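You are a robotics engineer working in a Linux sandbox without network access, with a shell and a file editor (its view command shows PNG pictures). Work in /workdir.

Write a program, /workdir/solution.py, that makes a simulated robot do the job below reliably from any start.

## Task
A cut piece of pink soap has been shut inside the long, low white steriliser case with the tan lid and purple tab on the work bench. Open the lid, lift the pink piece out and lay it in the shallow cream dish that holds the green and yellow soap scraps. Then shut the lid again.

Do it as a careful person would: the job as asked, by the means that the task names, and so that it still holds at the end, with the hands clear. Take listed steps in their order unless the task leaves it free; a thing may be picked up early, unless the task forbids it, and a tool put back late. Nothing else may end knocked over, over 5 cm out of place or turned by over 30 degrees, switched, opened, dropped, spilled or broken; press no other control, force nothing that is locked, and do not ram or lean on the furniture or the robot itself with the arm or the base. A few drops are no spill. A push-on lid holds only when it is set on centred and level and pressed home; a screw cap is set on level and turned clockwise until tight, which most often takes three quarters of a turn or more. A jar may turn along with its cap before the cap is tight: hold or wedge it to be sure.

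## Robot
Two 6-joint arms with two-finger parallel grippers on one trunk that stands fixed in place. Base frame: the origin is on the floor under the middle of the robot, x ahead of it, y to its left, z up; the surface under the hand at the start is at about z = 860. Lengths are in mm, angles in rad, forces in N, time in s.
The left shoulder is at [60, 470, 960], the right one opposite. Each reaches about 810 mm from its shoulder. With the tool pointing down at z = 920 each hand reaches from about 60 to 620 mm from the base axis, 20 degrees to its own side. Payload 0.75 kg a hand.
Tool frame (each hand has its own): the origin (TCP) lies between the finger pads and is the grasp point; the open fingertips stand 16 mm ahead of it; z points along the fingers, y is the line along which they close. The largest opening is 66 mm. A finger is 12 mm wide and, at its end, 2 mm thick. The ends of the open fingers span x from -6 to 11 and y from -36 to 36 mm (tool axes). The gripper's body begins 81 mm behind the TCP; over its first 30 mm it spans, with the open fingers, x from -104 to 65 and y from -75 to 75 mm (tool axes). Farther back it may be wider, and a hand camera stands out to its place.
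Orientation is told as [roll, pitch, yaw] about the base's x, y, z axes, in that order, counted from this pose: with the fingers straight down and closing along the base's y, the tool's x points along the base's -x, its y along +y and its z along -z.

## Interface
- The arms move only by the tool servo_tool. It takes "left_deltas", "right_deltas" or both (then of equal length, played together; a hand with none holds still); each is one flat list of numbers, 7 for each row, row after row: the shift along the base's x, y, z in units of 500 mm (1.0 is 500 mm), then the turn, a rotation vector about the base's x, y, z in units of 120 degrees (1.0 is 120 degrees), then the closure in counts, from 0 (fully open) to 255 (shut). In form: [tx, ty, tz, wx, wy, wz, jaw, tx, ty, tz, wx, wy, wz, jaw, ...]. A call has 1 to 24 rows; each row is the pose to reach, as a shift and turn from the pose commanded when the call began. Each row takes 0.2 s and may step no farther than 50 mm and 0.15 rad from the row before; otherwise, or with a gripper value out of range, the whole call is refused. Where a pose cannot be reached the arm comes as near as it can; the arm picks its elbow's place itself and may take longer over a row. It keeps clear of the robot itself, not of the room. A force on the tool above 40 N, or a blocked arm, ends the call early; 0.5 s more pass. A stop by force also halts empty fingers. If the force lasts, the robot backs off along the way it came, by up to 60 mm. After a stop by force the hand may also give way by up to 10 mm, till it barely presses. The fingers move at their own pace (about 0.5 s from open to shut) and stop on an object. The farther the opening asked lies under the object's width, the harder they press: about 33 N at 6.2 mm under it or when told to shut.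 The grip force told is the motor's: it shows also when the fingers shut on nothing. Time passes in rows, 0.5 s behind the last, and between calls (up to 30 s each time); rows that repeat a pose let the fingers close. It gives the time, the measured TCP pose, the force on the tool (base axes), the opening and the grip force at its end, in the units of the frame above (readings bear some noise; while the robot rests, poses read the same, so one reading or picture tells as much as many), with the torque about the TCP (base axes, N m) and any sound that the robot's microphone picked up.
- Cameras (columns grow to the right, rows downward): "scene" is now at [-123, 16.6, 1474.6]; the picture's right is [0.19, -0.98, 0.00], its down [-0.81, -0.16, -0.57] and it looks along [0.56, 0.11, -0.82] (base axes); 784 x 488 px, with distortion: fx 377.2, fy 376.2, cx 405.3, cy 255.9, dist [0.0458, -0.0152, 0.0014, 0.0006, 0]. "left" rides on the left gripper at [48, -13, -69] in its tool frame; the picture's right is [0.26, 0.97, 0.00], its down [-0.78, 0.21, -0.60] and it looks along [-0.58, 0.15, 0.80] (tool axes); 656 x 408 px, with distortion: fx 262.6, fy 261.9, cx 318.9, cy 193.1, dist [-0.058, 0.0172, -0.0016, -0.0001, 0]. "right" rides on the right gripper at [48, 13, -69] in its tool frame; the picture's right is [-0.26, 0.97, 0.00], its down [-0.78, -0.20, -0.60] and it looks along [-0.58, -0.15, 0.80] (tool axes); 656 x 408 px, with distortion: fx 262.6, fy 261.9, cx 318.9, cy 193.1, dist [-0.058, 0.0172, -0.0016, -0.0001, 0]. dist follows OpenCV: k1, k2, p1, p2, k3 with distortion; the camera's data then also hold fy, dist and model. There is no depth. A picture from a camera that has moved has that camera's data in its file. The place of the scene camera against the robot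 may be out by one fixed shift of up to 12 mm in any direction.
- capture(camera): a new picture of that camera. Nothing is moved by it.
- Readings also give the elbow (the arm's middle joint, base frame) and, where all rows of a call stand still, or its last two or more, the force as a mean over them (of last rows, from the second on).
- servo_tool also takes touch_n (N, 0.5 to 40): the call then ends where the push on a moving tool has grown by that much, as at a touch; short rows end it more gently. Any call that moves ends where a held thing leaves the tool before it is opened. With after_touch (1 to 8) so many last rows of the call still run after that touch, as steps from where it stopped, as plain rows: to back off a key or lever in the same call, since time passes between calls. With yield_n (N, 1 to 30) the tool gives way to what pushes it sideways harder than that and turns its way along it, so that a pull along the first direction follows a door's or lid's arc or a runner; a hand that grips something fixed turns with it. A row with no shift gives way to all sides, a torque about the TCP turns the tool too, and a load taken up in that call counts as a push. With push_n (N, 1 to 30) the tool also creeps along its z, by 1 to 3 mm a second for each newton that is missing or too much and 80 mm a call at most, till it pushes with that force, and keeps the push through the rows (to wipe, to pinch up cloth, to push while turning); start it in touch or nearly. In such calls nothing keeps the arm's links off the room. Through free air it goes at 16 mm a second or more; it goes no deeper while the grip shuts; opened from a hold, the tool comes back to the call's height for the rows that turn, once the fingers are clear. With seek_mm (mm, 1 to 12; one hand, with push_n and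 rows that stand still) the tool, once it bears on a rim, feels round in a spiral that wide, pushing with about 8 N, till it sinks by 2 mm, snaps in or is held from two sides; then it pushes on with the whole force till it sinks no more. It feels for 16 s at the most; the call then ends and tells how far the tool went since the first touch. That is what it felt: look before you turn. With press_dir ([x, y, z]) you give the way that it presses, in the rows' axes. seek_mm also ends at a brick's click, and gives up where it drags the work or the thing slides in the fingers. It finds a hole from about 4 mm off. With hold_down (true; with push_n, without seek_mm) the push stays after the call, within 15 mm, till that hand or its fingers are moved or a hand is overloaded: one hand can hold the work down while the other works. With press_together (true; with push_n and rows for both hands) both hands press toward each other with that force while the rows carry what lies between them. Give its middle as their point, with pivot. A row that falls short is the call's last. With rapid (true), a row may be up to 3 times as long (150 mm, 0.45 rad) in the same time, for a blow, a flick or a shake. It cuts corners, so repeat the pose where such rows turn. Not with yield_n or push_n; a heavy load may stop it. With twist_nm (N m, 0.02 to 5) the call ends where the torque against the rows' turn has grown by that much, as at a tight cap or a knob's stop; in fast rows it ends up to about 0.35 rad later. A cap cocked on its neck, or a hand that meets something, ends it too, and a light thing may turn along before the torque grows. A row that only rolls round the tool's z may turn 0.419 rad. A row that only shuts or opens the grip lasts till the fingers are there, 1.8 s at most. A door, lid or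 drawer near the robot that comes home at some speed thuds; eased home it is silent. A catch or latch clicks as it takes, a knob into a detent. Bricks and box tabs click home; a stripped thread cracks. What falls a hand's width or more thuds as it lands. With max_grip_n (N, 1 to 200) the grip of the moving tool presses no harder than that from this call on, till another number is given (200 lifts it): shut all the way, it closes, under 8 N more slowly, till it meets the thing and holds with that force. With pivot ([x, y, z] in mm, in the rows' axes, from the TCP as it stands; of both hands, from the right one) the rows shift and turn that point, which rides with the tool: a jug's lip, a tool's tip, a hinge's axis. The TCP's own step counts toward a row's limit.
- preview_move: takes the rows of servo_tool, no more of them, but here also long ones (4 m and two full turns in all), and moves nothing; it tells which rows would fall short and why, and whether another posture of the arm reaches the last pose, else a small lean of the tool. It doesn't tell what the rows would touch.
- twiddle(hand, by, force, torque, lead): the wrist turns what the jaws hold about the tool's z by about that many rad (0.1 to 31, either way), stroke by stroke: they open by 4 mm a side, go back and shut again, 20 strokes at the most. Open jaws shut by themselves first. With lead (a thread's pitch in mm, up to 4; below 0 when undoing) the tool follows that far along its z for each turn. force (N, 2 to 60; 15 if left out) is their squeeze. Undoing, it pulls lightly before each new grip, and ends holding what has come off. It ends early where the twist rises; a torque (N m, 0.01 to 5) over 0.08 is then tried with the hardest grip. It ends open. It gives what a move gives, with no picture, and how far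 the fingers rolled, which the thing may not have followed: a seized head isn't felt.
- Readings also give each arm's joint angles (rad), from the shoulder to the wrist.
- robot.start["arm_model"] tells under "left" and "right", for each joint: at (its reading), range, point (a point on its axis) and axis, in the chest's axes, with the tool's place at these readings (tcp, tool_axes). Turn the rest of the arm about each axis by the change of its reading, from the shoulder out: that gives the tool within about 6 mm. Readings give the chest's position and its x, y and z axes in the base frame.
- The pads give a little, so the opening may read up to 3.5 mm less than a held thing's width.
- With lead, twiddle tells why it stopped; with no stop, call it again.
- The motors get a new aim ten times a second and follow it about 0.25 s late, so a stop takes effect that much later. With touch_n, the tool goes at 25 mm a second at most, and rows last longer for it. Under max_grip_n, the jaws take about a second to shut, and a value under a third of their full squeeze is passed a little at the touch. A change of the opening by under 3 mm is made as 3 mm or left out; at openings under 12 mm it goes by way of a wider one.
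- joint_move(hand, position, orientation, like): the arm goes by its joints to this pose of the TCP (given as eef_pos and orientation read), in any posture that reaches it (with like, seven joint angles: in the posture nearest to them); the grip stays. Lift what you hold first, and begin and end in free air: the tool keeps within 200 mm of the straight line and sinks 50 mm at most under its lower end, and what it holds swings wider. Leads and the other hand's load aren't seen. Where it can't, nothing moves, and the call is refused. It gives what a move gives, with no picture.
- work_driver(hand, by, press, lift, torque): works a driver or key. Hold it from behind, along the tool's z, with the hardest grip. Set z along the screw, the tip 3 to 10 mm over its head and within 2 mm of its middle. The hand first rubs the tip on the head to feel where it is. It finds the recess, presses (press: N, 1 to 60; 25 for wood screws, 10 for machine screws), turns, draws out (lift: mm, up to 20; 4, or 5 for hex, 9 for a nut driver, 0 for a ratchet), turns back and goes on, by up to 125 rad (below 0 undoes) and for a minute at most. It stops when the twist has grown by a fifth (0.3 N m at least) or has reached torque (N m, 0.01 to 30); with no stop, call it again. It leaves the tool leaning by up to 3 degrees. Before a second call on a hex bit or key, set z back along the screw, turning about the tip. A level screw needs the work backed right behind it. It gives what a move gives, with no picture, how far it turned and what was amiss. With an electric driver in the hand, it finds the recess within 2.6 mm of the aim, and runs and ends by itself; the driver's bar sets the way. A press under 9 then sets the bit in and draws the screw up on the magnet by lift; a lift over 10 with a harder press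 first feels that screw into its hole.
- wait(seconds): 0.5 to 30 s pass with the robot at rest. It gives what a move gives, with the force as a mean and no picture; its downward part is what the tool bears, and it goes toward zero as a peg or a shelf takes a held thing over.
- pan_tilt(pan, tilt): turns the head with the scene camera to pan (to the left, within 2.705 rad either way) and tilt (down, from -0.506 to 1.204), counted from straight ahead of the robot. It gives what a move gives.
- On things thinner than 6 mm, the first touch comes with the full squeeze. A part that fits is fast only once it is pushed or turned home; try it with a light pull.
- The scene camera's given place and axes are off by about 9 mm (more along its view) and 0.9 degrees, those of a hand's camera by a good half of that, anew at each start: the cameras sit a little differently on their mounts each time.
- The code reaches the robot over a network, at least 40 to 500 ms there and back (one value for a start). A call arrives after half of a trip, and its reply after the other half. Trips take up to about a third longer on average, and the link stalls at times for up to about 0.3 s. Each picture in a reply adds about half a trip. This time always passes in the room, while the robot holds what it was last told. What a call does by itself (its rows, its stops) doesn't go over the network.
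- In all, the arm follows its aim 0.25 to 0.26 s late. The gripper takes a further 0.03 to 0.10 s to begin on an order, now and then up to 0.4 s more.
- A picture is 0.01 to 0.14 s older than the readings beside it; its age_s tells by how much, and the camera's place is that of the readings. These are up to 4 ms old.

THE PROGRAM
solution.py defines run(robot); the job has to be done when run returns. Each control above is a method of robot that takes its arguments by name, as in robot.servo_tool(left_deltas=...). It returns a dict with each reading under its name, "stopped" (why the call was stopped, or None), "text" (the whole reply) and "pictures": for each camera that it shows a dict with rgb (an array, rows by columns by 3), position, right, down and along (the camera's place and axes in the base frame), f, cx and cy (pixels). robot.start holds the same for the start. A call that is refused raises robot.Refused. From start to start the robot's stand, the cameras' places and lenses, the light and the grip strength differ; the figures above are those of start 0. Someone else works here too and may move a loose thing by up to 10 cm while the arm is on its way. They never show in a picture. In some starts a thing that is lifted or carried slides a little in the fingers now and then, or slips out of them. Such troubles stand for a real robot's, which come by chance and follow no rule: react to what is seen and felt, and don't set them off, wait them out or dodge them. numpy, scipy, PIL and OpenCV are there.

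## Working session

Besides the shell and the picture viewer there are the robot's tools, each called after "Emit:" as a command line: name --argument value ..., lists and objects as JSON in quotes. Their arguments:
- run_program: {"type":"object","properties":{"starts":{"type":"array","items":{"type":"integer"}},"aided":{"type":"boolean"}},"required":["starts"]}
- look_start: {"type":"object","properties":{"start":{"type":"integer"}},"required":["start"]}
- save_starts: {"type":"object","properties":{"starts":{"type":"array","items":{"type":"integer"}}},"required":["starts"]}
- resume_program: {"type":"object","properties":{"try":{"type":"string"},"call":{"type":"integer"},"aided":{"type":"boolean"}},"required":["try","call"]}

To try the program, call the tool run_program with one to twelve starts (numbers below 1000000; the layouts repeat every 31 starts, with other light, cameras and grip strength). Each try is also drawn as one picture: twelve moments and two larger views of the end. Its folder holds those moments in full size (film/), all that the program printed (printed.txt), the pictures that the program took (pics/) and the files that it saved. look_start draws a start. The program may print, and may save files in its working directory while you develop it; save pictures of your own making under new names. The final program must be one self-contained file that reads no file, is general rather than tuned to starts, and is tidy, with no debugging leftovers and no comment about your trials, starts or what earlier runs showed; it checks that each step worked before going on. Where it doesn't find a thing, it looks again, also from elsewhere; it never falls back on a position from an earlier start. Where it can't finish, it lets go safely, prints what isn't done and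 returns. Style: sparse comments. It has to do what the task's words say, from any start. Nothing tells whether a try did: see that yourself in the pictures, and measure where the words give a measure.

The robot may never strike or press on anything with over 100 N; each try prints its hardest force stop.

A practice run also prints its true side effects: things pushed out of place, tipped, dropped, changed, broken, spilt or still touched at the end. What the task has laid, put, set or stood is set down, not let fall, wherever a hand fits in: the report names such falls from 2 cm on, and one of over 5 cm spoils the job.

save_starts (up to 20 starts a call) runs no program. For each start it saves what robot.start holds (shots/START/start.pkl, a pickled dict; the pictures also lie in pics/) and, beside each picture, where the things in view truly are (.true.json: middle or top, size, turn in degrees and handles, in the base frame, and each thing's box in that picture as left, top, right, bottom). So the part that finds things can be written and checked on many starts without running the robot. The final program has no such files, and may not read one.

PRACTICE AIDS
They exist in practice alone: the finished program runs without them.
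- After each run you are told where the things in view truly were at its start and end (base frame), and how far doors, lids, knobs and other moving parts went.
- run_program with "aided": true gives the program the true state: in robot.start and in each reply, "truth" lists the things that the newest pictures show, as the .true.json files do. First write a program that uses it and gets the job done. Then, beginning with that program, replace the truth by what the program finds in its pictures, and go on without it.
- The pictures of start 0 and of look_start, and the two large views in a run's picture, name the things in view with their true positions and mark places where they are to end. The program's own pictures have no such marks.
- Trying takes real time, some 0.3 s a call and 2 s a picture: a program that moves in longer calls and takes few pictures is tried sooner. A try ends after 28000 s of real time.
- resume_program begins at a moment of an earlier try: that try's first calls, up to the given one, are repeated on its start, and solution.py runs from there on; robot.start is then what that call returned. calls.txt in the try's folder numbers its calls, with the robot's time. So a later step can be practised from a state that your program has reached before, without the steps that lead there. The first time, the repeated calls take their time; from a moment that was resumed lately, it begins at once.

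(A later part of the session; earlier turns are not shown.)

```bash
cd /workdir && ls && wc -l src/* && cat src/a_geometry.py src/b_vision.py src/c_case.py
```

```text
dev
pics
runs
shots
solution.py
src
start0
view
  130 src/a_geometry.py
  233 src/b_vision.py
  112 src/c_case.py
  151 src/d_dish.py
  228 src/e_arm.py
  602 src/f_job.py
 1456 total
"""Open the steriliser, move the pink soap piece to the scrap dish and shut the lid.

Lengths are in mm. Angles are in degrees, except joint angles and rotation vectors.
"""
from copy import copy
from dataclasses import dataclass
from itertools import product
from typing import Callable

import cv2
import numpy as np
from scipy import ndimage
from scipy.optimize import least_squares
from scipy.spatial.transform import Rotation

BENCH = 860.0
HANDS = ("left", "right")
DOWN = np.diag([-1.0, 1.0, -1.0])

# The case's frame: origin in the middle of its top, x toward the hinge, z up.
CASE_HALF = np.array([75.0, 117.5])
CASE_HEIGHT = 74.0
HINGE = np.array([74.0, 0.0, 4.0])
DISPLAY = np.array([-59.0, 50.0, 0.3])
BUTTON = np.array([-59.0, -75.0, 4.0])
WELL_MIDDLE = np.array([14.0, 0.0, -56.5])
WELL_HALF = np.array([47.5, 102.0])
TAB_WIDTH = 40.0

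SOAP_HALF = np.array([24.0, 15.0, 5.5])
DISH_HALF = np.array([85.0, 40.0])
DISH_RIM = 14.0
DISH_FLOOR = 3.0


class Trouble(Exception):
    """A step could not be done."""


# ---------------------------------------------------------------- geometry

def spin(vector):
    return cv2.Rodrigues(np.asarray(vector, float))[0]


def spin_between(start, end):
    return Rotation.from_matrix(end @ start.T).as_rotvec()


def about(axis, degrees):
    return spin(np.eye(3)["xyz".index(axis)] * np.radians(degrees))


def wrap(degrees, period=360.0):
    return (degrees + period / 2) % period - period / 2


@dataclass
class Pose:
    p: np.ndarray
    R: np.ndarray

    def out(self, points):
        return np.asarray(points, float) @ self.R.T + self.p

    def into(self, points):
        return (np.asarray(points, float) - self.p) @ self.R

    def __matmul__(self, other):
        return Pose(self.out(other.p), self.R @ other.R)

    def inverse(self):
        return Pose(-self.p @ self.R, self.R.T)

    def shifted(self, shift):
        return Pose(self.p + shift, self.R)

    def backed(self, distance):
        return self.shifted(-distance * self.R[:, 2])

    @property
    def yaw(self):
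        return np.degrees(np.arctan2(self.R[1, 0], self.R[0, 0]))


def apart(one, other):
    return np.linalg.norm(one.p - other.p)


def turned(one, other):
    return np.degrees(np.linalg.norm(spin_between(one.R, other.R)))


def level(x, y, z, yaw):
    return Pose(np.array([x, y, z], float), about("z", yaw))


def hinged(angle):
    turn = about("y", angle)
    return Pose(HINGE - turn @ HINGE, turn)


def reaching(heading, tilt):
    """Tool axes with the hand's camera toward the heading and the fingers leaning that way."""
    return about("z", heading) @ about("y", -tilt) @ about("z", 180) @ DOWN


def lattice(*axes):
    return np.array(list(product(*axes)), float)


def rounded_box(middle, half, radius):
    steps = np.radians([0, 30, 60, 90])
    ball = np.array([(np.cos(u) * np.cos(v), np.sin(u) * np.cos(v), np.sin(v))
                     for u in steps for v in steps])
    corner = np.asarray(half) - radius + radius * ball
    return np.concatenate([middle + corner * signs for signs in product((-1, 1), repeat=3)])


def rounded_ring(middle, half, radius):
    steps = np.radians(np.linspace(0, 90, 7))
    corner = np.asarray(half) - radius + radius * np.c_[np.cos(steps), np.sin(steps)]
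    ring = np.concatenate([corner * signs for signs in product((-1, 1), repeat=2)])
    return np.c_[ring, np.zeros(len(ring))] + middle


def box_distance(points, middle, half):
    beyond = np.abs(points - middle) - half
    return np.linalg.norm(np.maximum(beyond, 0), axis=-1) + np.minimum(beyond.max(-1), 0)


# ---------------------------------------------------------------- vision

class View:
    """A picture with its lens, its camera's pose and its colour channels."""

    def __init__(self, picture):
        self.rgb = np.asarray(picture["rgb"], np.float32)
        axes = np.array([picture[key] for key in ("right", "down", "along")], float).T
        self.eye = Pose(np.array(picture["position"], float), Rotation.from_matrix(axes).as_matrix())
        self.focal = np.array([picture["f"], picture.get("fy", picture["f"])], float)
        self.centre = np.array([picture["cx"], picture["cy"]], float)
        self.dist = np.array(picture.get("dist", np.zeros(5)), float)
        self.free = np.ones(self.rgb.shape[:2], np.uint8)
        self.tool = None
        self.doubt = 0.7  # how far the camera may lean from its given axes
        red, green, blue = self.planes = cv2.GaussianBlur(self.rgb, (0, 0), 0.7).transpose(2, 0, 1)
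        total = red + green + blue + 30
        self.channels = {
            "dark": -np.sqrt(total / 200),
            "violet": -green / 150,
            "blue": 5 * (blue - red) / total,
            "yellow": (green - blue) / 50,
            "green": 8 * (green - red) / total,
            "pink": (red + blue - 2 * green) / 60,
        }

    def project(self, points, eye=None):
        local = (eye or self.eye).into(points)
        depth = np.maximum(local[..., 2], 5.0)
        x, y = np.clip(local[..., 0] / depth, -4, 4), np.clip(local[..., 1] / depth, -4, 4)
        k1, k2, p1, p2, k3 = self.dist[:5]
        r2 = np.minimum(x * x + y * y, 3.0)
        gain = 1 + r2 * (k1 + r2 * (k2 + r2 * k3))
        bent = np.stack([x * gain + 2 * p1 * x * y + p2 * (r2 + 2 * x * x),
                         y * gain + 2 * p2 * x * y + p1 * (r2 + 2 * y * y)], -1)
        return bent * self.focal + self.centre

    def on_plane(self, pixels, z):
        flat = (np.asarray(pixels, float).reshape(-1, 1, 2) - self.centre) / self.focal
        flat = cv2.undistortPoints(flat, np.eye(3), self.dist).reshape(-1, 2)
        rays = np.c_[flat, np.ones(len(flat))] @ self.eye.R.T
        return self.eye.p + rays * ((z - self.eye.p[2]) / np.minimum(rays[:, 2:], -1e-3))

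    @staticmethod
    def read(image, pixels, order=1):
        return ndimage.map_coordinates(image, [pixels[..., 1], pixels[..., 0]], order=order, mode="nearest")

    def shows(self, pixels):
        limit = np.array(self.free.shape[::-1]) - 3
        return ((pixels > 2) & (pixels < limit)).all(-1) & (self.read(self.free, pixels, 0) > 0)

    def hide(self, corners, eye=None):
        hull = cv2.convexHull(self.project(corners, eye).astype(np.int32))
        cv2.fillConvexPoly(self.free, hull, 0)
        cv2.polylines(self.free, [hull], True, 0, 6)

    def colours(self, points):
        pixels = self.project(points)
        pixels = pixels[self.shows(pixels)]
        return np.stack([self.read(self.rgb[..., c], pixels) for c in range(3)], -1)

    def tints(self, points):
        """The colour at each point with its brightness taken out; zero where the point doesn't show."""
        pixels = self.project(points)
        colour = np.stack([self.read(ndimage.uniform_filter(plane, 3), pixels) for plane in self.planes], -1)
        bright = colour.mean(1, keepdims=True)
        return (colour - bright) / (bright + 10) * self.shows(pixels)[:, None]

    def blobs(self, mask, z):
        """Each patch of the mask as a rectangle at height z: middle, length, width, yaw and area."""
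        contours = cv2.findContours(mask.astype(np.uint8) & self.free, cv2.RETR_LIST, cv2.CHAIN_APPROX_NONE)[0]
        for contour in contours:
            if cv2.contourArea(contour, True) > -10:
                continue
            ground = self.on_plane(contour, z)[:, :2].astype(np.float32)
            middle, (length, width), yaw = cv2.minAreaRect(ground)
            if length < width:
                length, width, yaw = width, length, yaw + 90
            yield Blob(np.r_[middle, z], length, width, yaw, cv2.contourArea(ground))


@dataclass
class Blob:
    middle: np.ndarray
    length: float
    width: float
    yaw: float
    area: float


@dataclass
class Part:
    """A convex solid that stands out in one channel; trusted picks the usable bits of its outline."""
    corners: np.ndarray
    channel: str
    trusted: Callable = None
    on_lid: bool = False
    spacing: float = 4.0


def outline(view, part, pose, eye):
    """Points on a part's silhouette (in its own frame), their pixels and outward normals."""
    pixels = view.project(pose.out(part.corners), eye)
    ring = cv2.convexHull(pixels.astype(np.float32), returnPoints=False)[:, 0]
    ring = np.r_[ring, ring[0]]
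    run = np.r_[0, np.cumsum(np.linalg.norm(np.diff(pixels[ring], axis=0), axis=1))]
    count = int(np.clip(run[-1] / part.spacing, 12, 400))
    at = (np.arange(count) + 0.5) * run[-1] / count
    points, ahead = (np.stack([np.interp(s, run, part.corners[ring, c]) for c in range(3)], -1)
                     for s in (at, at + 0.1))
    here = view.project(pose.out(points), eye)
    normals = (view.project(pose.out(ahead), eye) - here)[:, ::-1] * [1, -1]
    normals /= np.linalg.norm(normals, axis=1, keepdims=True) + 1e-9
    normals *= np.sign(((here - pixels.mean(0)) * normals).sum())
    keep = view.shows(here)
    if part.trusted:
        keep &= part.trusted(points)
    return points[keep], here[keep], normals[keep]


def edge_strength(view, part, pixels, normals, offsets):
    probes = pixels[:, None] + normals[:, None] * offsets[:, None]
    step = offsets[1] - offsets[0]
    profile = view.read(view.channels[part.channel], probes)
    drop = -ndimage.gaussian_filter1d(profile, 0.9 / step, axis=1, order=1) / step
    return drop * view.shows(probes)


@dataclass
class Fit:
    x: np.ndarray
    matched: list
    sampled: list

    def share(self, which=slice(None)):
        return np.sum(self.matched[which]) / max(np.sum(self.sampled[which]), 1)


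def fit_outlines(view, parts, place, start, spread, reaches, prior=None):
    """Adjust x until the parts' outlines lie on edges; place(x, part) gives (pose, eye)."""
    x, spread = np.array(start, float), np.array(spread, float)
    prior = x.copy() if prior is None else np.array(prior, float)
    for reach in reaches:
        offsets = np.arange(-reach - 1.0, reach + 1.1, 0.25 if reach < 8 else 0.5)
        matches, sampled = [], []
        for part in parts:
            points, pixels, normals = outline(view, part, *place(x, part))
            drop = edge_strength(view, part, pixels, normals, offsets)
            best = (drop * (1 - 0.4 * (offsets / offsets[-1]) ** 2)).argmax(1)
            good = (drop[np.arange(len(best)), best] > 0.02) & (best > 0) & (best < len(offsets) - 1)
            matches.append((points[good], (pixels + normals * offsets[best, None])[good], normals[good]))
            sampled.append(len(points))

        def misses(guess):
            found = []
            for part, (points, edges, normals) in zip(parts, matches):
                pose, eye = place(guess, part)
                found.append(((view.project(pose.out(points), eye) - edges) * normals).sum(1))
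            return found

        scale = max(reach / 3, 0.7)
        miss = np.concatenate(misses(x))
        slope = np.stack([np.concatenate(misses(x + 0.01 * d)) - miss for d in np.diag(spread)], -1) / 0.01
        change = np.zeros(len(x))
        for _ in range(8):
            weight = 0.15 / (scale ** 2 + (miss + slope @ change) ** 2)
            change = -np.linalg.solve((slope.T * weight) @ slope + np.eye(len(x)),
                                      slope.T @ (weight * miss) + (x - prior) / spread)
        x = x + change * spread
    return Fit(x, np.array([(np.abs(m) < 1.5).sum() for m in misses(x)]), np.array(sampled))


def finger(side, gap, back, taper=0.33):
    """Corners of a finger in the tool frame, from its tip to so far behind the tip."""
    inner = gap / 2 - 0.4
    return np.array([(x, side * (inner + y), 15.3 - d) for d in (0, back) for x, y in (
        (8.9 + 0.2 * d, 0.08 * d), (8.9 + 0.2 * d, 0.3 + 0.42 * d), (-1.4 - taper * d, 0.08 * d))])


def calibrate_mount(view, tool, gap):
    """The camera's true pose in the tool frame, from where it sees the open fingertips."""
    told = Pose(tool.into(view.eye.p), tool.R.T @ view.eye.R)
    parts = [Part(finger(side, gap, 45), "dark", lambda p: p[:, 2] > np.where(p[:, 0] > 0, -8, -25), spacing=3)
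             for side in (-1, 1)]

    def place(x, _):
        return level(0, 0, 0, 0), Pose(told.p + x[:3], spin(np.radians(x[3:])) @ told.R)

    best = None
    for shift in sorted(product((0, -7, 7), repeat=3), key=np.linalg.norm):
        fit = fit_outlines(view, parts, place, np.r_[shift, 0, 0, 0], [5, 5, 5, 0.4, 0.4, 0.4],
                           (20, 12, 7, 4, 2, 2), np.zeros(6))
        best = max(best or fit, fit, key=Fit.share)
        if best.share() > 0.97:
            break
    return place(best.x, None)[1], best.share()


def mask_fingers(view, mount, gap):
    for side in (-1, 1):
        root = [(x, side * (gap / 2 + y), z) for x, y, z in (
            (13, 6, 0), (19, 17, -20), (20, 30, -28), (22, 42, -48), (-27, 5, -62), (25, 8, -62), (-15, 30, -40))]
        for corners in (finger(side, gap, 75), root):
            view.hide(corners, mount)


def leaned(view, lean):
    """The camera's pose if the hand, or the head, truly leans by this rotation vector (degrees)."""
    turn = spin(np.radians(lean))
    pivot = (view.tool or view.eye).p
    return Pose(pivot + turn @ (view.eye.p - pivot), turn @ view.eye.R)


def edge_score(view, parts, poses, shifts):
    """How much of the parts' outlines lies on edges, for each shift in pixels."""
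    score = np.zeros(len(shifts))
    for part, pose in zip(parts, poses):
        _, pixels, normals = outline(view, part, pose, view.eye)
        moved = pixels + shifts[:, None]
        channel = view.channels[part.channel]
        drop = view.read(channel, moved - 2.5 * normals) - view.read(channel, moved + 2.5 * normals)
        score += (np.clip(drop, -0.1, 0.3) * view.shows(moved)).sum(1)
    return score


def best_shift(view, parts, poses, depth, radius):
    """The shift in mm, across the line of sight, that lays the outlines best on edges."""
    steps = np.arange(-radius, radius + 1, 2.0)
    shifts = np.array(list(product(steps, steps)))
    best = shifts[edge_score(view, parts, poses, shifts).argmax()]
    return view.eye.R[:, :2] @ (best / view.focal * depth)


DECK = [
    Part(rounded_ring(DISPLAY, (9, 20), 0.1), "dark", spacing=2),
    Part(np.r_[rounded_ring(BUTTON, (10, 10), 10), rounded_ring(BUTTON - [0, 0, 4], (10, 10), 10)],
         "violet", spacing=2),
    Part(rounded_ring([-59, -35, 0.3], (4, 4), 4), "dark", spacing=2),
]
SHELL = Part(np.concatenate([rounded_ring([0, 0, z], CASE_HALF - inset, 25 - inset)
                             for z, inset in ((0, 2.6), (-2.6, 0), (-71.4, 0), (-74, 2.6))]),
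             "blue", lambda p: (p[:, 0] < -46) & (p[:, 2] > -66), spacing=3)
WELL = Part(rounded_ring(WELL_MIDDLE * [1, 1, 0], WELL_HALF, 10), "dark",
            lambda p: (p[:, 0] < 50) & ((np.abs(p[:, 1]) < 88) | (p[:, 0] > -20)), spacing=6)
TAB = Part(rounded_box([-37, 0, 19], [5, 20, 10], 4), "blue", on_lid=True, spacing=2)


@dataclass
class Case:
    pose: Pose
    lid: float = 0.0

    LANDMARK = (-59, -10, 0)
    HEIGHT = BENCH + CASE_HEIGHT
    STATIONS = ((-120, 60, 165, 20), (-120, -60, 110, 35), (-120, 0, 75, 38), (35, 0, 110, 35), (0, 60, 210, 38))

    @property
    def heading(self):
        return self.pose.yaw

    def find(self, view):
        return find_case(view, self.pose)

    @property
    def lid_pose(self):
        return self.pose @ hinged(self.lid)

    def pose_of(self, part):
        return self.lid_pose if part.on_lid else self.pose


def case_guesses(view):
    """Poses at which a black window and a purple knob lie as on the case's deck."""
    red, green, blue = view.planes
    bright = (red + green + blue) / 3
    around = cv2.dilate(bright, np.ones((41, 41)))
    z = BENCH + CASE_HEIGHT
    windows = [b for b in view.blobs(bright < 0.3 * around, z) if 24 < b.length < 56 and 8 < b.width < 30]
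    violet = (np.minimum(blue, 1.25 * red) - green) / (bright + 20) > 0.1
    knobs = [b for b in view.blobs(violet, z) if 11 < b.length < 36 and b.width > 6]
    for window, knob in product(windows, knobs):
        across = window.middle - knob.middle
        if 100 < np.linalg.norm(across) < 155:
            turn = about("z", np.degrees(np.arctan2(across[1], across[0])) - 90)
            middle = (window.middle + knob.middle - turn @ (DISPLAY + BUTTON)) / 2
            yield Pose(np.r_[middle[:2], z], turn)


def fit_case(view, case, parts, spread, reaches):
    """x holds the case's place and yaw, the lid's angle and the camera's lean about x and y."""
    def place(x, part):
        return Case(level(*x[:4]), x[4]).pose_of(part), leaned(view, [*x[5:], 0])

    fit = fit_outlines(view, parts, place, np.r_[case.pose.p, case.pose.yaw, case.lid, 0, 0], spread, reaches)
    return Case(level(*fit.x[:4]), fit.x[4]), np.r_[fit.x[5:], 0], fit


def lid_angle(view, pose):
    """The angle at which the purple tab shows best, or None."""
    angles = np.arange(-4.0, 110.0)
    sideways = np.outer(np.arange(-6, 7, 2.0), (view.eye.R.T @ pose.R[:, 1])[:2])
    scores = []
    for angle in angles:
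        lid = Case(pose, angle).lid_pose
        colours = view.colours(lid.out([(-37, y, z) for y in range(-14, 15, 4) for z in (16, 20, 24)]))
        purple = np.sum(colours[:, 2] > 1.02 * colours[:, 1]) / 24
        count = len(outline(view, TAB, lid, view.eye)[0])
        scores.append(purple * edge_score(view, [TAB], [lid], sideways).max() / max(count, 20) if purple else 0)
    return angles[np.argmax(scores)] if max(scores) > 0.08 else None


def find_case(view, expected=None):
    """The case, or None; the view is levelled by it. The lid's angle is None where the tab is hidden."""
    guesses = list(case_guesses(view))
    if expected:
        depth = view.eye.into(expected.out(DISPLAY))[2]
        guesses.append(expected.shifted(best_shift(view, DECK, [expected] * 3, depth, 30)))
    spread = [20, 20, 8, 8, 1, view.doubt, view.doubt]
    fits = [fit_case(view, Case(guess), DECK + [SHELL], spread, (9, 6, 4, 3, 2, 2)) for guess in guesses]
    fits = [f for f in fits
            if f[2].share() > 0.6 and f[2].share(slice(3)) > 0.65 and np.sort(f[2].matched[:3])[1] >= 8]
    if not fits:
        return None
    case, lean, _ = max(fits, key=lambda f: f[2].matched.sum())
    view.eye = leaned(view, lean)
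    case.lid = lid_angle(view, case.pose)
    if case.lid is not None:
        case = fit_case(view, case, DECK + [SHELL, TAB], [5, 5, 3, 2, 4, 0.01, 0.01], (5, 3, 2, 2))[0]
    return case


def track_tab(view, case):
    """The case again, fitted from close by so that its tab lies where it shows; None if it doesn't."""
    depth = view.eye.into(case.lid_pose.out(TAB.corners.mean(0)))[2]
    case = Case(case.pose.shifted(best_shift(view, [TAB], [case.lid_pose], depth, 34)), case.lid)
    spread = [5, 5, 3, 1.5, 2 if case.lid else 0.01, 0.01, 0.01]
    case, _, fit = fit_case(view, case, [TAB] + DECK, spread, (9, 6, 4, 3, 2, 2))
    return case if fit.matched[0] > 30 and fit.share(0) > 0.45 else None


def track_well(view, case):
    """The open case again, fitted from close above its well; unchanged if too little of it shows."""
    found, _, fit = fit_case(view, case, DECK + [SHELL, WELL], [6, 6, 5, 3, 0.01, 0.01, 0.01], (16, 10, 6, 4, 2, 2))
    return found if fit.share() > 0.65 and fit.matched.sum() > 60 else case
```

```bash
cd /workdir && cat src/d_dish.py src/e_arm.py
```

```text
# A bar of soap and the dish have their origin in the middle of their underside, x along their length.
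BAR = rounded_box([0, 0, SOAP_HALF[2]], SOAP_HALF, 3.5)
RIM = Part(np.r_[rounded_ring([0, 0, DISH_RIM], DISH_HALF, 8), rounded_ring([0, 0, 3], DISH_HALF - 2, 8)],
           "green", spacing=3)


@dataclass
class Dish:
    pose: Pose
    scraps: dict  # channel: pose in the dish's frame

    LANDMARK = (0, 0, 10)
    HEIGHT = BENCH + 10
    STATIONS = ((-100, -60, 220, 30), (-60, 60, 200, 28), (-60, -60, 130, 28), (-20, -40, 150, 10), (-20, 0, 200, 12))
    heading = 0.0

    @staticmethod
    def find(view):
        return find_dish(view)

    @property
    def parts(self):
        return [RIM] + [Part(pose.out(BAR), channel, spacing=3) for channel, pose in self.scraps.items()]

    def holds(self, point, margin=0.0):
        return (np.abs(self.pose.into(point)[:2]) < DISH_HALF - margin).all()


def fit_bar(view, channel, guess, height_spread):
    fit = fit_outlines(view, [Part(BAR, channel, spacing=2)], lambda x, _: (level(*x), view.eye),
                       np.r_[guess.p, guess.yaw], [12, 12, height_spread, 15], (9, 6, 4, 3, 2, 2))
    return level(*fit.x), fit


def fit_tumbled(view, guess):
    """The soap standing or leaning: its level footprint (x the longer way), its corners over that, and the fit."""
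    def over_footprint(x):
        turn = about("y", x[4]) @ about("x", x[5])
        points = BAR @ turn.T
        return Pose(-np.r_[points.mean(0)[:2], points[:, 2].min()], turn)

    def place(x, _):
        return level(*x[:4]) @ over_footprint(x), view.eye

    starts = ((0, 0, 90), (0, 0, 35), (0, 0, -35), (0, 20, 0), (0, -20, 0), (90, 90, 0), (45, 90, 0), (-45, 90, 0))
    fit = max((fit_outlines(view, [Part(BAR, "pink", spacing=2)], place, np.r_[guess.p, guess.yaw + turn, lean],
                            [12, 12, 3, 15, 15, 15], (16, 10, 6, 4, 2, 2)) for turn, *lean in starts), key=Fit.share)
    corners = over_footprint(fit.x).out(BAR)
    _, (length, width), yaw = cv2.minAreaRect(corners[:, :2].astype(np.float32))
    yaw += 90 * (length < width)
    return level(*fit.x[:3], fit.x[3] + yaw), corners @ about("z", yaw), fit


def dish_around(view, seed):
    """The pose around this point at which a rim of the dish's size shows best."""
    along, across = np.arange(-150, 151, 2.0), np.arange(-66, 67, 2.0)
    grid = np.stack([*np.meshgrid(along, across), np.zeros((len(across), len(along)))], -1)
    outside = box_distance(grid[11:-11, 31:-31, :2], 0, DISH_HALF)
    rim = (np.where(np.abs(outside) < 4.5, -np.sign(outside), 0)).astype(np.float32)
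    found = []
    for yaw in range(0, 180, 3):
        frame = level(*seed[:2], BENCH + DISH_RIM, yaw)
        patch = view.read(view.channels["green"], view.project(frame.out(grid)))
        patch = np.clip(patch, *np.percentile(patch, [25, 80])).astype(np.float32)
        score = cv2.matchTemplate(patch, rim, cv2.TM_CCOEFF)
        row, column = np.unravel_index(score.argmax(), score.shape)
        found.append((score.max(), frame @ level(2 * (column - 31), 2 * (row - 11), -DISH_RIM, 0)))
    return max(found, key=lambda f: f[0])[1]


def find_scraps(view, pose):
    z = pose.p[2] + DISH_FLOOR
    floor = view.project(pose.out([(x, y, 10) for x in range(-72, 73, 4) for y in (-16, 0, 16)]))
    inside = np.zeros_like(view.free)
    cv2.fillConvexPoly(inside, cv2.convexHull(view.project(pose.out(RIM.corners * 0.92)).astype(np.int32)), 1)
    scraps = {}
    for channel in ("green", "yellow"):
        image = view.channels[channel]
        least = np.percentile(view.read(image, floor), [50, 94]).mean()
        for blob in view.blobs((image > least) & inside, z + 8):
            if 800 < blob.area < 2400:
                bar, fit = fit_bar(view, channel, level(*blob.middle[:2], z, blob.yaw), 0.1)
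                if fit.share() > 0.6:
                    scraps[channel] = level(*pose.into(bar.p), bar.yaw - pose.yaw)
    return scraps


def fit_dish(view, dish, lean):
    """x holds the dish's place and yaw and the camera's lean about x and y."""
    fit = fit_outlines(view, dish.parts, lambda x, _: (level(*x[:4]), leaned(view, [*x[4:], 0])),
                       np.r_[dish.pose.p, dish.pose.yaw, 0, 0], [15, 15, 5, 6, lean, lean], (9, 6, 4, 3, 2, 2))
    return Dish(level(*fit.x[:4]), dish.scraps), np.r_[fit.x[4:], 0], fit


def find_dish(view):
    """The dish that holds a green and a yellow scrap, or None; the view is levelled by it."""
    red, green, blue = view.planes
    for ratio in (1.05, 1.1, 1.01):
        blobs = view.blobs((green > ratio * red) & (green > blue) & (green > 80), BENCH + DISH_RIM)
        bars = [b for b in blobs if 30 < b.length < 70 and 15 < b.width < 50 and b.area > 0.7 * b.length * b.width]
        for blob in sorted(bars, key=lambda b: np.linalg.norm(b.middle - view.eye.p))[:3]:
            dish, lean, fit = fit_dish(view, Dish(dish_around(view, blob.middle), {}), view.doubt)
            if fit.share() > 0.7:
                levelled = copy(view)
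                levelled.eye = leaned(view, lean)
                dish.scraps = find_scraps(levelled, dish.pose)
                if len(dish.scraps) == 2 and apart(*dish.scraps.values()) > 25:
                    view.eye = levelled.eye
                    return dish
    return None


def track_dish(view, dish):
    depth = view.eye.into(dish.pose.p)[2]
    shift = best_shift(view, dish.parts, [dish.pose] * 3, depth, 24)
    dish, _, fit = fit_dish(view, Dish(dish.pose.shifted(shift), dish.scraps), 0.01)
    return dish if fit.share() > 0.65 and fit.matched.sum() > 80 else None


def pinkness(view, warmth=0.98):
    red, green, blue = view.planes
    pink = 5 * (red + blue - 2 * green) / (red + green + blue + 30)
    light = red > 0.55 * np.percentile(view.rgb[view.free > 0].mean(1), 80)
    return pink * (light & (pink < 1.5) & (red > warmth * blue) & (blue > 0.85 * green))


def pink_bars(view, heights):
    """Patches of pink that may be the soap, whole or in part, if it lies at one of these heights."""
    for pink, least in product((pinkness(view), pinkness(view, 1.09)), np.geomspace(0.6, 0.06, 12)):
        mask = ndimage.binary_opening(pink > least, iterations=2)
        for z in heights:
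            for blob in view.blobs(mask, z + 8):
                if blob.area > max(400, 0.6 * blob.length * blob.width) and blob.length < 75 and 10 < blob.width < 50:
                    yield level(*blob.middle[:2], z, blob.yaw)


def looks_pink(view, corners):
    pixels = view.project((corners + corners.mean(0)) / 2)
    pixels = pixels[view.shows(pixels)]
    return len(pixels) > 0 and np.median(view.read(pinkness(view), pixels)) > 0.03


def track_held(view, held):
    """The soap's pose in the tool frame, after any slide between the fingers; None if it doesn't show."""
    def place(x, _):
        return view.tool @ held.shifted([x[0], 0, x[1]]) @ Pose(np.zeros(3), about("y", x[2])), view.eye

    fit = fit_outlines(view, [Part(BAR, "pink", spacing=2)], place, np.zeros(3), [6, 2, 5], (24, 14, 8, 4, 2, 2))
    return view.tool.inverse() @ place(fit.x, None)[0] if fit.share() > 0.6 else None

# ---------------------------------------------------------------- arms

class Link:
    """The robot's controls, and the newest readings."""

    def __init__(self, robot):
        self.robot = robot
        self.state = dict(robot.start)

    def call(self, name, **arguments):
        try:
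            reply = getattr(self.robot, name)(**arguments)
        except self.robot.Refused as refusal:
            raise Trouble(f"{name} was refused: {refusal}")
        self.state.update(reply)
        return reply

    def picture(self, camera):
        return View(self.call("capture", camera=camera)["pictures"][camera])


class Arm:
    """One arm. Joint angles are as read; poses are true ones, once its camera has shown the joints' offsets."""

    JOINTS = [0, 1, 3, 4, 5, 6]
    GIVE = np.array([4.4, 6.3, 3.2]) / 1e3  # rad per N m, of the first three joints
    SAG = np.array([0, 41, 14, 27, 28, 0]) / 1e6  # rad per mm of the hand's lever
    SLACK = np.array([1.5, 2.6, 6.2, 2.7, 3.4, 2.9]) / 1e3  # how far friction keeps a joint behind its aim
    LOAD_SLACK = np.array([0, 30, 0, 0, 0, 0]) / 1e6  # more of it, per mm of lever

    def __init__(self, link, side):
        self.link, self.side = link, side
        self.sign = 1 if side == "left" else -1
        model, chest = link.state["arm_model"][side], np.array(link.state["chest position"])
        self.home, self.limits, self.axes, self.points = (
            np.array(model[key], float)[self.JOINTS] for key in ("at", "range", "axis", "point"))
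        self.axes /= np.linalg.norm(self.axes, axis=1, keepdims=True)
        self.points += chest
        self.home_tool = Pose(model["tcp"] + chest, Rotation.from_matrix(np.array(model["tool_axes"]).T).as_matrix())
        self.shoulder = self.points[1]
        self.behind = np.zeros(6)
        self.offsets = np.zeros(6)
        self.calibrated = False
        self.jaw = 0
        self.mount, self.mount_share = None, -1.0
        self.prepare(View(link.state["pictures"][side]))

    def reading(self, name):
        return self.link.state[f"{self.side}_{name}"]

    @property
    def gap(self):
        return self.reading("finger_gap")

    @property
    def read_tool(self):
        turn = Rotation.from_euler("xyz", self.reading("orientation")).as_matrix()
        return Pose(np.array(self.reading("eef_pos"), float), turn @ DOWN)

    @property
    def tool(self):
        return self.true(self.angles)

    @property
    def angles(self):
        return self.refine(self.read_tool, np.array(self.reading("joint angles"))[self.JOINTS], 2)[0]

    def forward(self, angles):
        moved, axes, points = level(0, 0, 0, 0), [], []
        for axis, point, change in zip(self.axes, self.points, angles - self.home):
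            axes.append(moved.R @ axis)
            points.append(moved.out(point))
            turn = spin(axis * change)
            moved = moved @ Pose(point - turn @ point, turn)
        tool = moved @ self.home_tool
        return tool, np.r_[np.cross(axes, tool.p - points).T, 200 * np.transpose(axes)]

    def true(self, angles):
        return self.forward(angles + self.offsets)[0]

    def refine(self, pose, angles, rounds):
        for _ in range(rounds):
            tool, slope = self.forward(angles)
            miss = np.r_[pose.p - tool.p, 200 * spin_between(tool.R, pose.R)]
            if np.abs(miss).max() < 0.02:
                break
            step = np.linalg.solve(slope.T @ slope + 4 * np.eye(6), slope.T @ miss)
            angles = angles + step / max(1.0, np.abs(step).max() / 0.5)
        return angles, np.abs(miss).max()

    def solve(self, pose, spare=0.0):
        """Joint angles for a pose, elbow up; None if it is not so many mm within reach."""
        wrist = pose.backed(200).p - self.shoulder
        if not 200 < np.linalg.norm(wrist) < 603 - spare:
            return None
        was = self.points[4] - self.shoulder
        swing = np.arctan2(wrist[1], wrist[0]) - np.arctan2(was[1], was[0])
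        angles = np.array([self.home[0] + swing * self.axes[0, 2], 0.3, 1.3, 0, 1.4, 0])
        turn = self.forward(angles)[0].R.T @ pose.R
        angles[5] = -np.arctan2(turn[1, 0] - turn[0, 1], turn[0, 0] + turn[1, 1])
        angles, miss = self.refine(pose, angles, 25)
        angles -= self.offsets
        angles[5] = wrap(angles[5], 2 * np.pi)
        inside = (angles > self.limits[:, 0] + 0.06) & (angles < self.limits[:, 1] - 0.06)
        return angles if miss < 0.1 and inside.all() and angles[2] > 0.3 and angles[4] > 0.3 else None

    def softness(self, angles):
        """How far the joints sag under their aims here, and how far friction can keep them behind."""
        lever = self.forward(angles)[1][2]
        return self.SAG * lever, self.SLACK + self.LOAD_SLACK * np.abs(lever)

    def pushed(self):
        """How far a touch keeps the joints behind: what the force at the wrist has beyond the friction."""
        tool, slope = self.forward(self.angles)
        levers = slope[:3, :3].T - np.cross(slope[3:, :3].T, tool.R[:, 2])
        lag = np.r_[self.GIVE * ([0, 0.8, 0] - levers @ self.reading("contact_force") / 1000), 0, 0, 0]
        friction = self.softness(self.angles)[1] + 0.002
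        return lag - np.clip(lag, -friction, friction)

    def play(self, aims, jaw=None, **options):
        """Ask the joints for these angles in turn; a new jaw counts from the second row. True if not stopped."""
        poses = [self.forward(aims[0])[0]]
        for start, end in zip(aims, aims[1:]):
            goal = self.forward(end)[0]
            rows = 1 + int(max(apart(poses[-1], goal) / 46, turned(poses[-1], goal) / 8))
            poses += [self.forward(aim)[0] for aim in np.linspace(start, end, rows + 1)[1:]]
        for first in range(0, len(poses) - 1, 24):
            origin, rows = poses[first], []
            for pose in poses[first + 1:first + 25]:
                rows += [*(pose.p - origin.p) / 500, *spin_between(origin.R, pose.R) / np.radians(120), self.jaw]
                self.jaw = self.jaw if jaw is None else jaw
            reply = self.link.call("servo_tool", **{f"{self.side}_deltas": list(map(float, rows))}, **options)
            sag, slack = self.softness(self.angles)
            if reply["stopped"]:
                self.behind = -sag
                return False
        self.behind = np.clip(aims[-1] - sag - self.angles, -slack, slack) + self.pushed()
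        return True

    def aims(self, course):
        """What to ask of the joints along a course, so that neither sag nor friction keeps them off it."""
        last, behind = self.angles, self.behind
        aims = [last + self.softness(last)[0] + behind]
        for angles in course:
            sag, slack = self.softness(angles)
            moving = np.abs(angles - last) > 0.0006
            lead = np.where(moving, np.sign(angles - last) * slack, np.clip(behind, -slack, slack))
            if np.abs(lead - behind).max() > 0.01:
                aims.append(aims[-1] + lead - behind)
            aims.append(angles + sag + lead)
            last, behind = np.where(moving, angles, last), lead
        return aims

    def follow(self, course):
        """True if the course was played to its end. With a nearly straight elbow friction alone may stop it."""
        for _ in range(4):
            if self.play(self.aims(course)):
                return True
            if self.angles[2] > 0.95 or "force" not in self.link.state["stopped"]:
                break
            nearest = np.linalg.norm(np.array(course) - self.angles, axis=1).argmin()
            course = course[nearest:][::-2][::-1]
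        return False

    def course(self, poses, pace):
        course = [self.angles]
        for pose in poses:
            goal = self.solve(pose)
            if goal is None:
                raise Trouble(f"the {self.side} hand cannot reach {pose.p.round()}")
            before, after = self.forward(course[-1])[0], self.forward(goal)[0]
            length = max(np.linalg.norm(after.p - before.p), 250 * np.abs(goal - course[-1]).max())
            course += list(np.linspace(course[-1], goal, int(length / pace) + 2)[1:])
        return course[1:]

    def move(self, *poses, pace=35.0, within=np.inf):
        """Go through the poses at so many mm a row, then correct the last to within so many mm."""
        course = self.course(poses, pace)
        course, miss = course + course[-1:], np.inf
        for _ in range(3):
            if not self.follow(course):
                raise Trouble(f"the {self.side} arm was stopped: {self.link.state['stopped']}")
            course, before, miss = course[-2:], miss, apart(self.tool, poses[-1])
            if miss <= within or miss > before - 0.5:
                break

    def work_fingers(self, jaw, rows, **options):
        """The joints are unloaded first, so that the fingers' work does not shake them on."""
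        rest = self.angles + self.softness(self.angles)[0]
        self.play([rest + self.behind] + [rest] * rows, jaw, **options)

    def set_gap(self, gap):
        jaw = np.clip(255 * (1 - gap / 66), 0, 255)
        if abs(jaw - self.jaw) > 1:
            self.work_fingers(jaw, 3)

    def grip(self, force):
        for _ in range(3):
            self.work_fingers(255, 6, max_grip_n=force)
            if self.reading("finger_force") > force / 2:
                break

    def prepare(self, view):
        if self.gap > 60 and self.mount_share < 0.97:
            mount, share = calibrate_mount(view, self.read_tool, self.gap)
            if share > self.mount_share:
                self.mount, self.mount_share = mount, share
        view.tool, view.doubt = self.tool, 0.4 if self.calibrated else 3.0
        view.eye = view.tool @ self.mount
        mask_fingers(view, self.mount, self.gap)
        return view

    def look(self):
        return self.prepare(self.link.picture(self.side))

    def calibrate(self, sightings, height):
        """Find the offsets at which a level thing at this height keeps its pose in (angles, pose in hand) pairs."""
        slope = np.linalg.inv(self.forward(sightings[0][0])[1]) * np.repeat([4, 200 * np.radians(3)], 3)

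        def misses(error):
            poses = [self.forward(angles + slope @ error)[0] @ seen for angles, seen in sightings]
            places = np.array([pose.p for pose in poses])
            return np.r_[np.diff(places, axis=0).ravel() / 1.3, wrap(np.diff([pose.yaw for pose in poses]), 180) / 0.8,
                         np.degrees([pose.R[:2, 2] for pose in poses]).ravel() / 1.8, (places[0, 2] - height) / 3, error]

        self.offsets = slope @ least_squares(misses, np.zeros(6), loss="cauchy", f_scale=3).x
        self.calibrated = True
```

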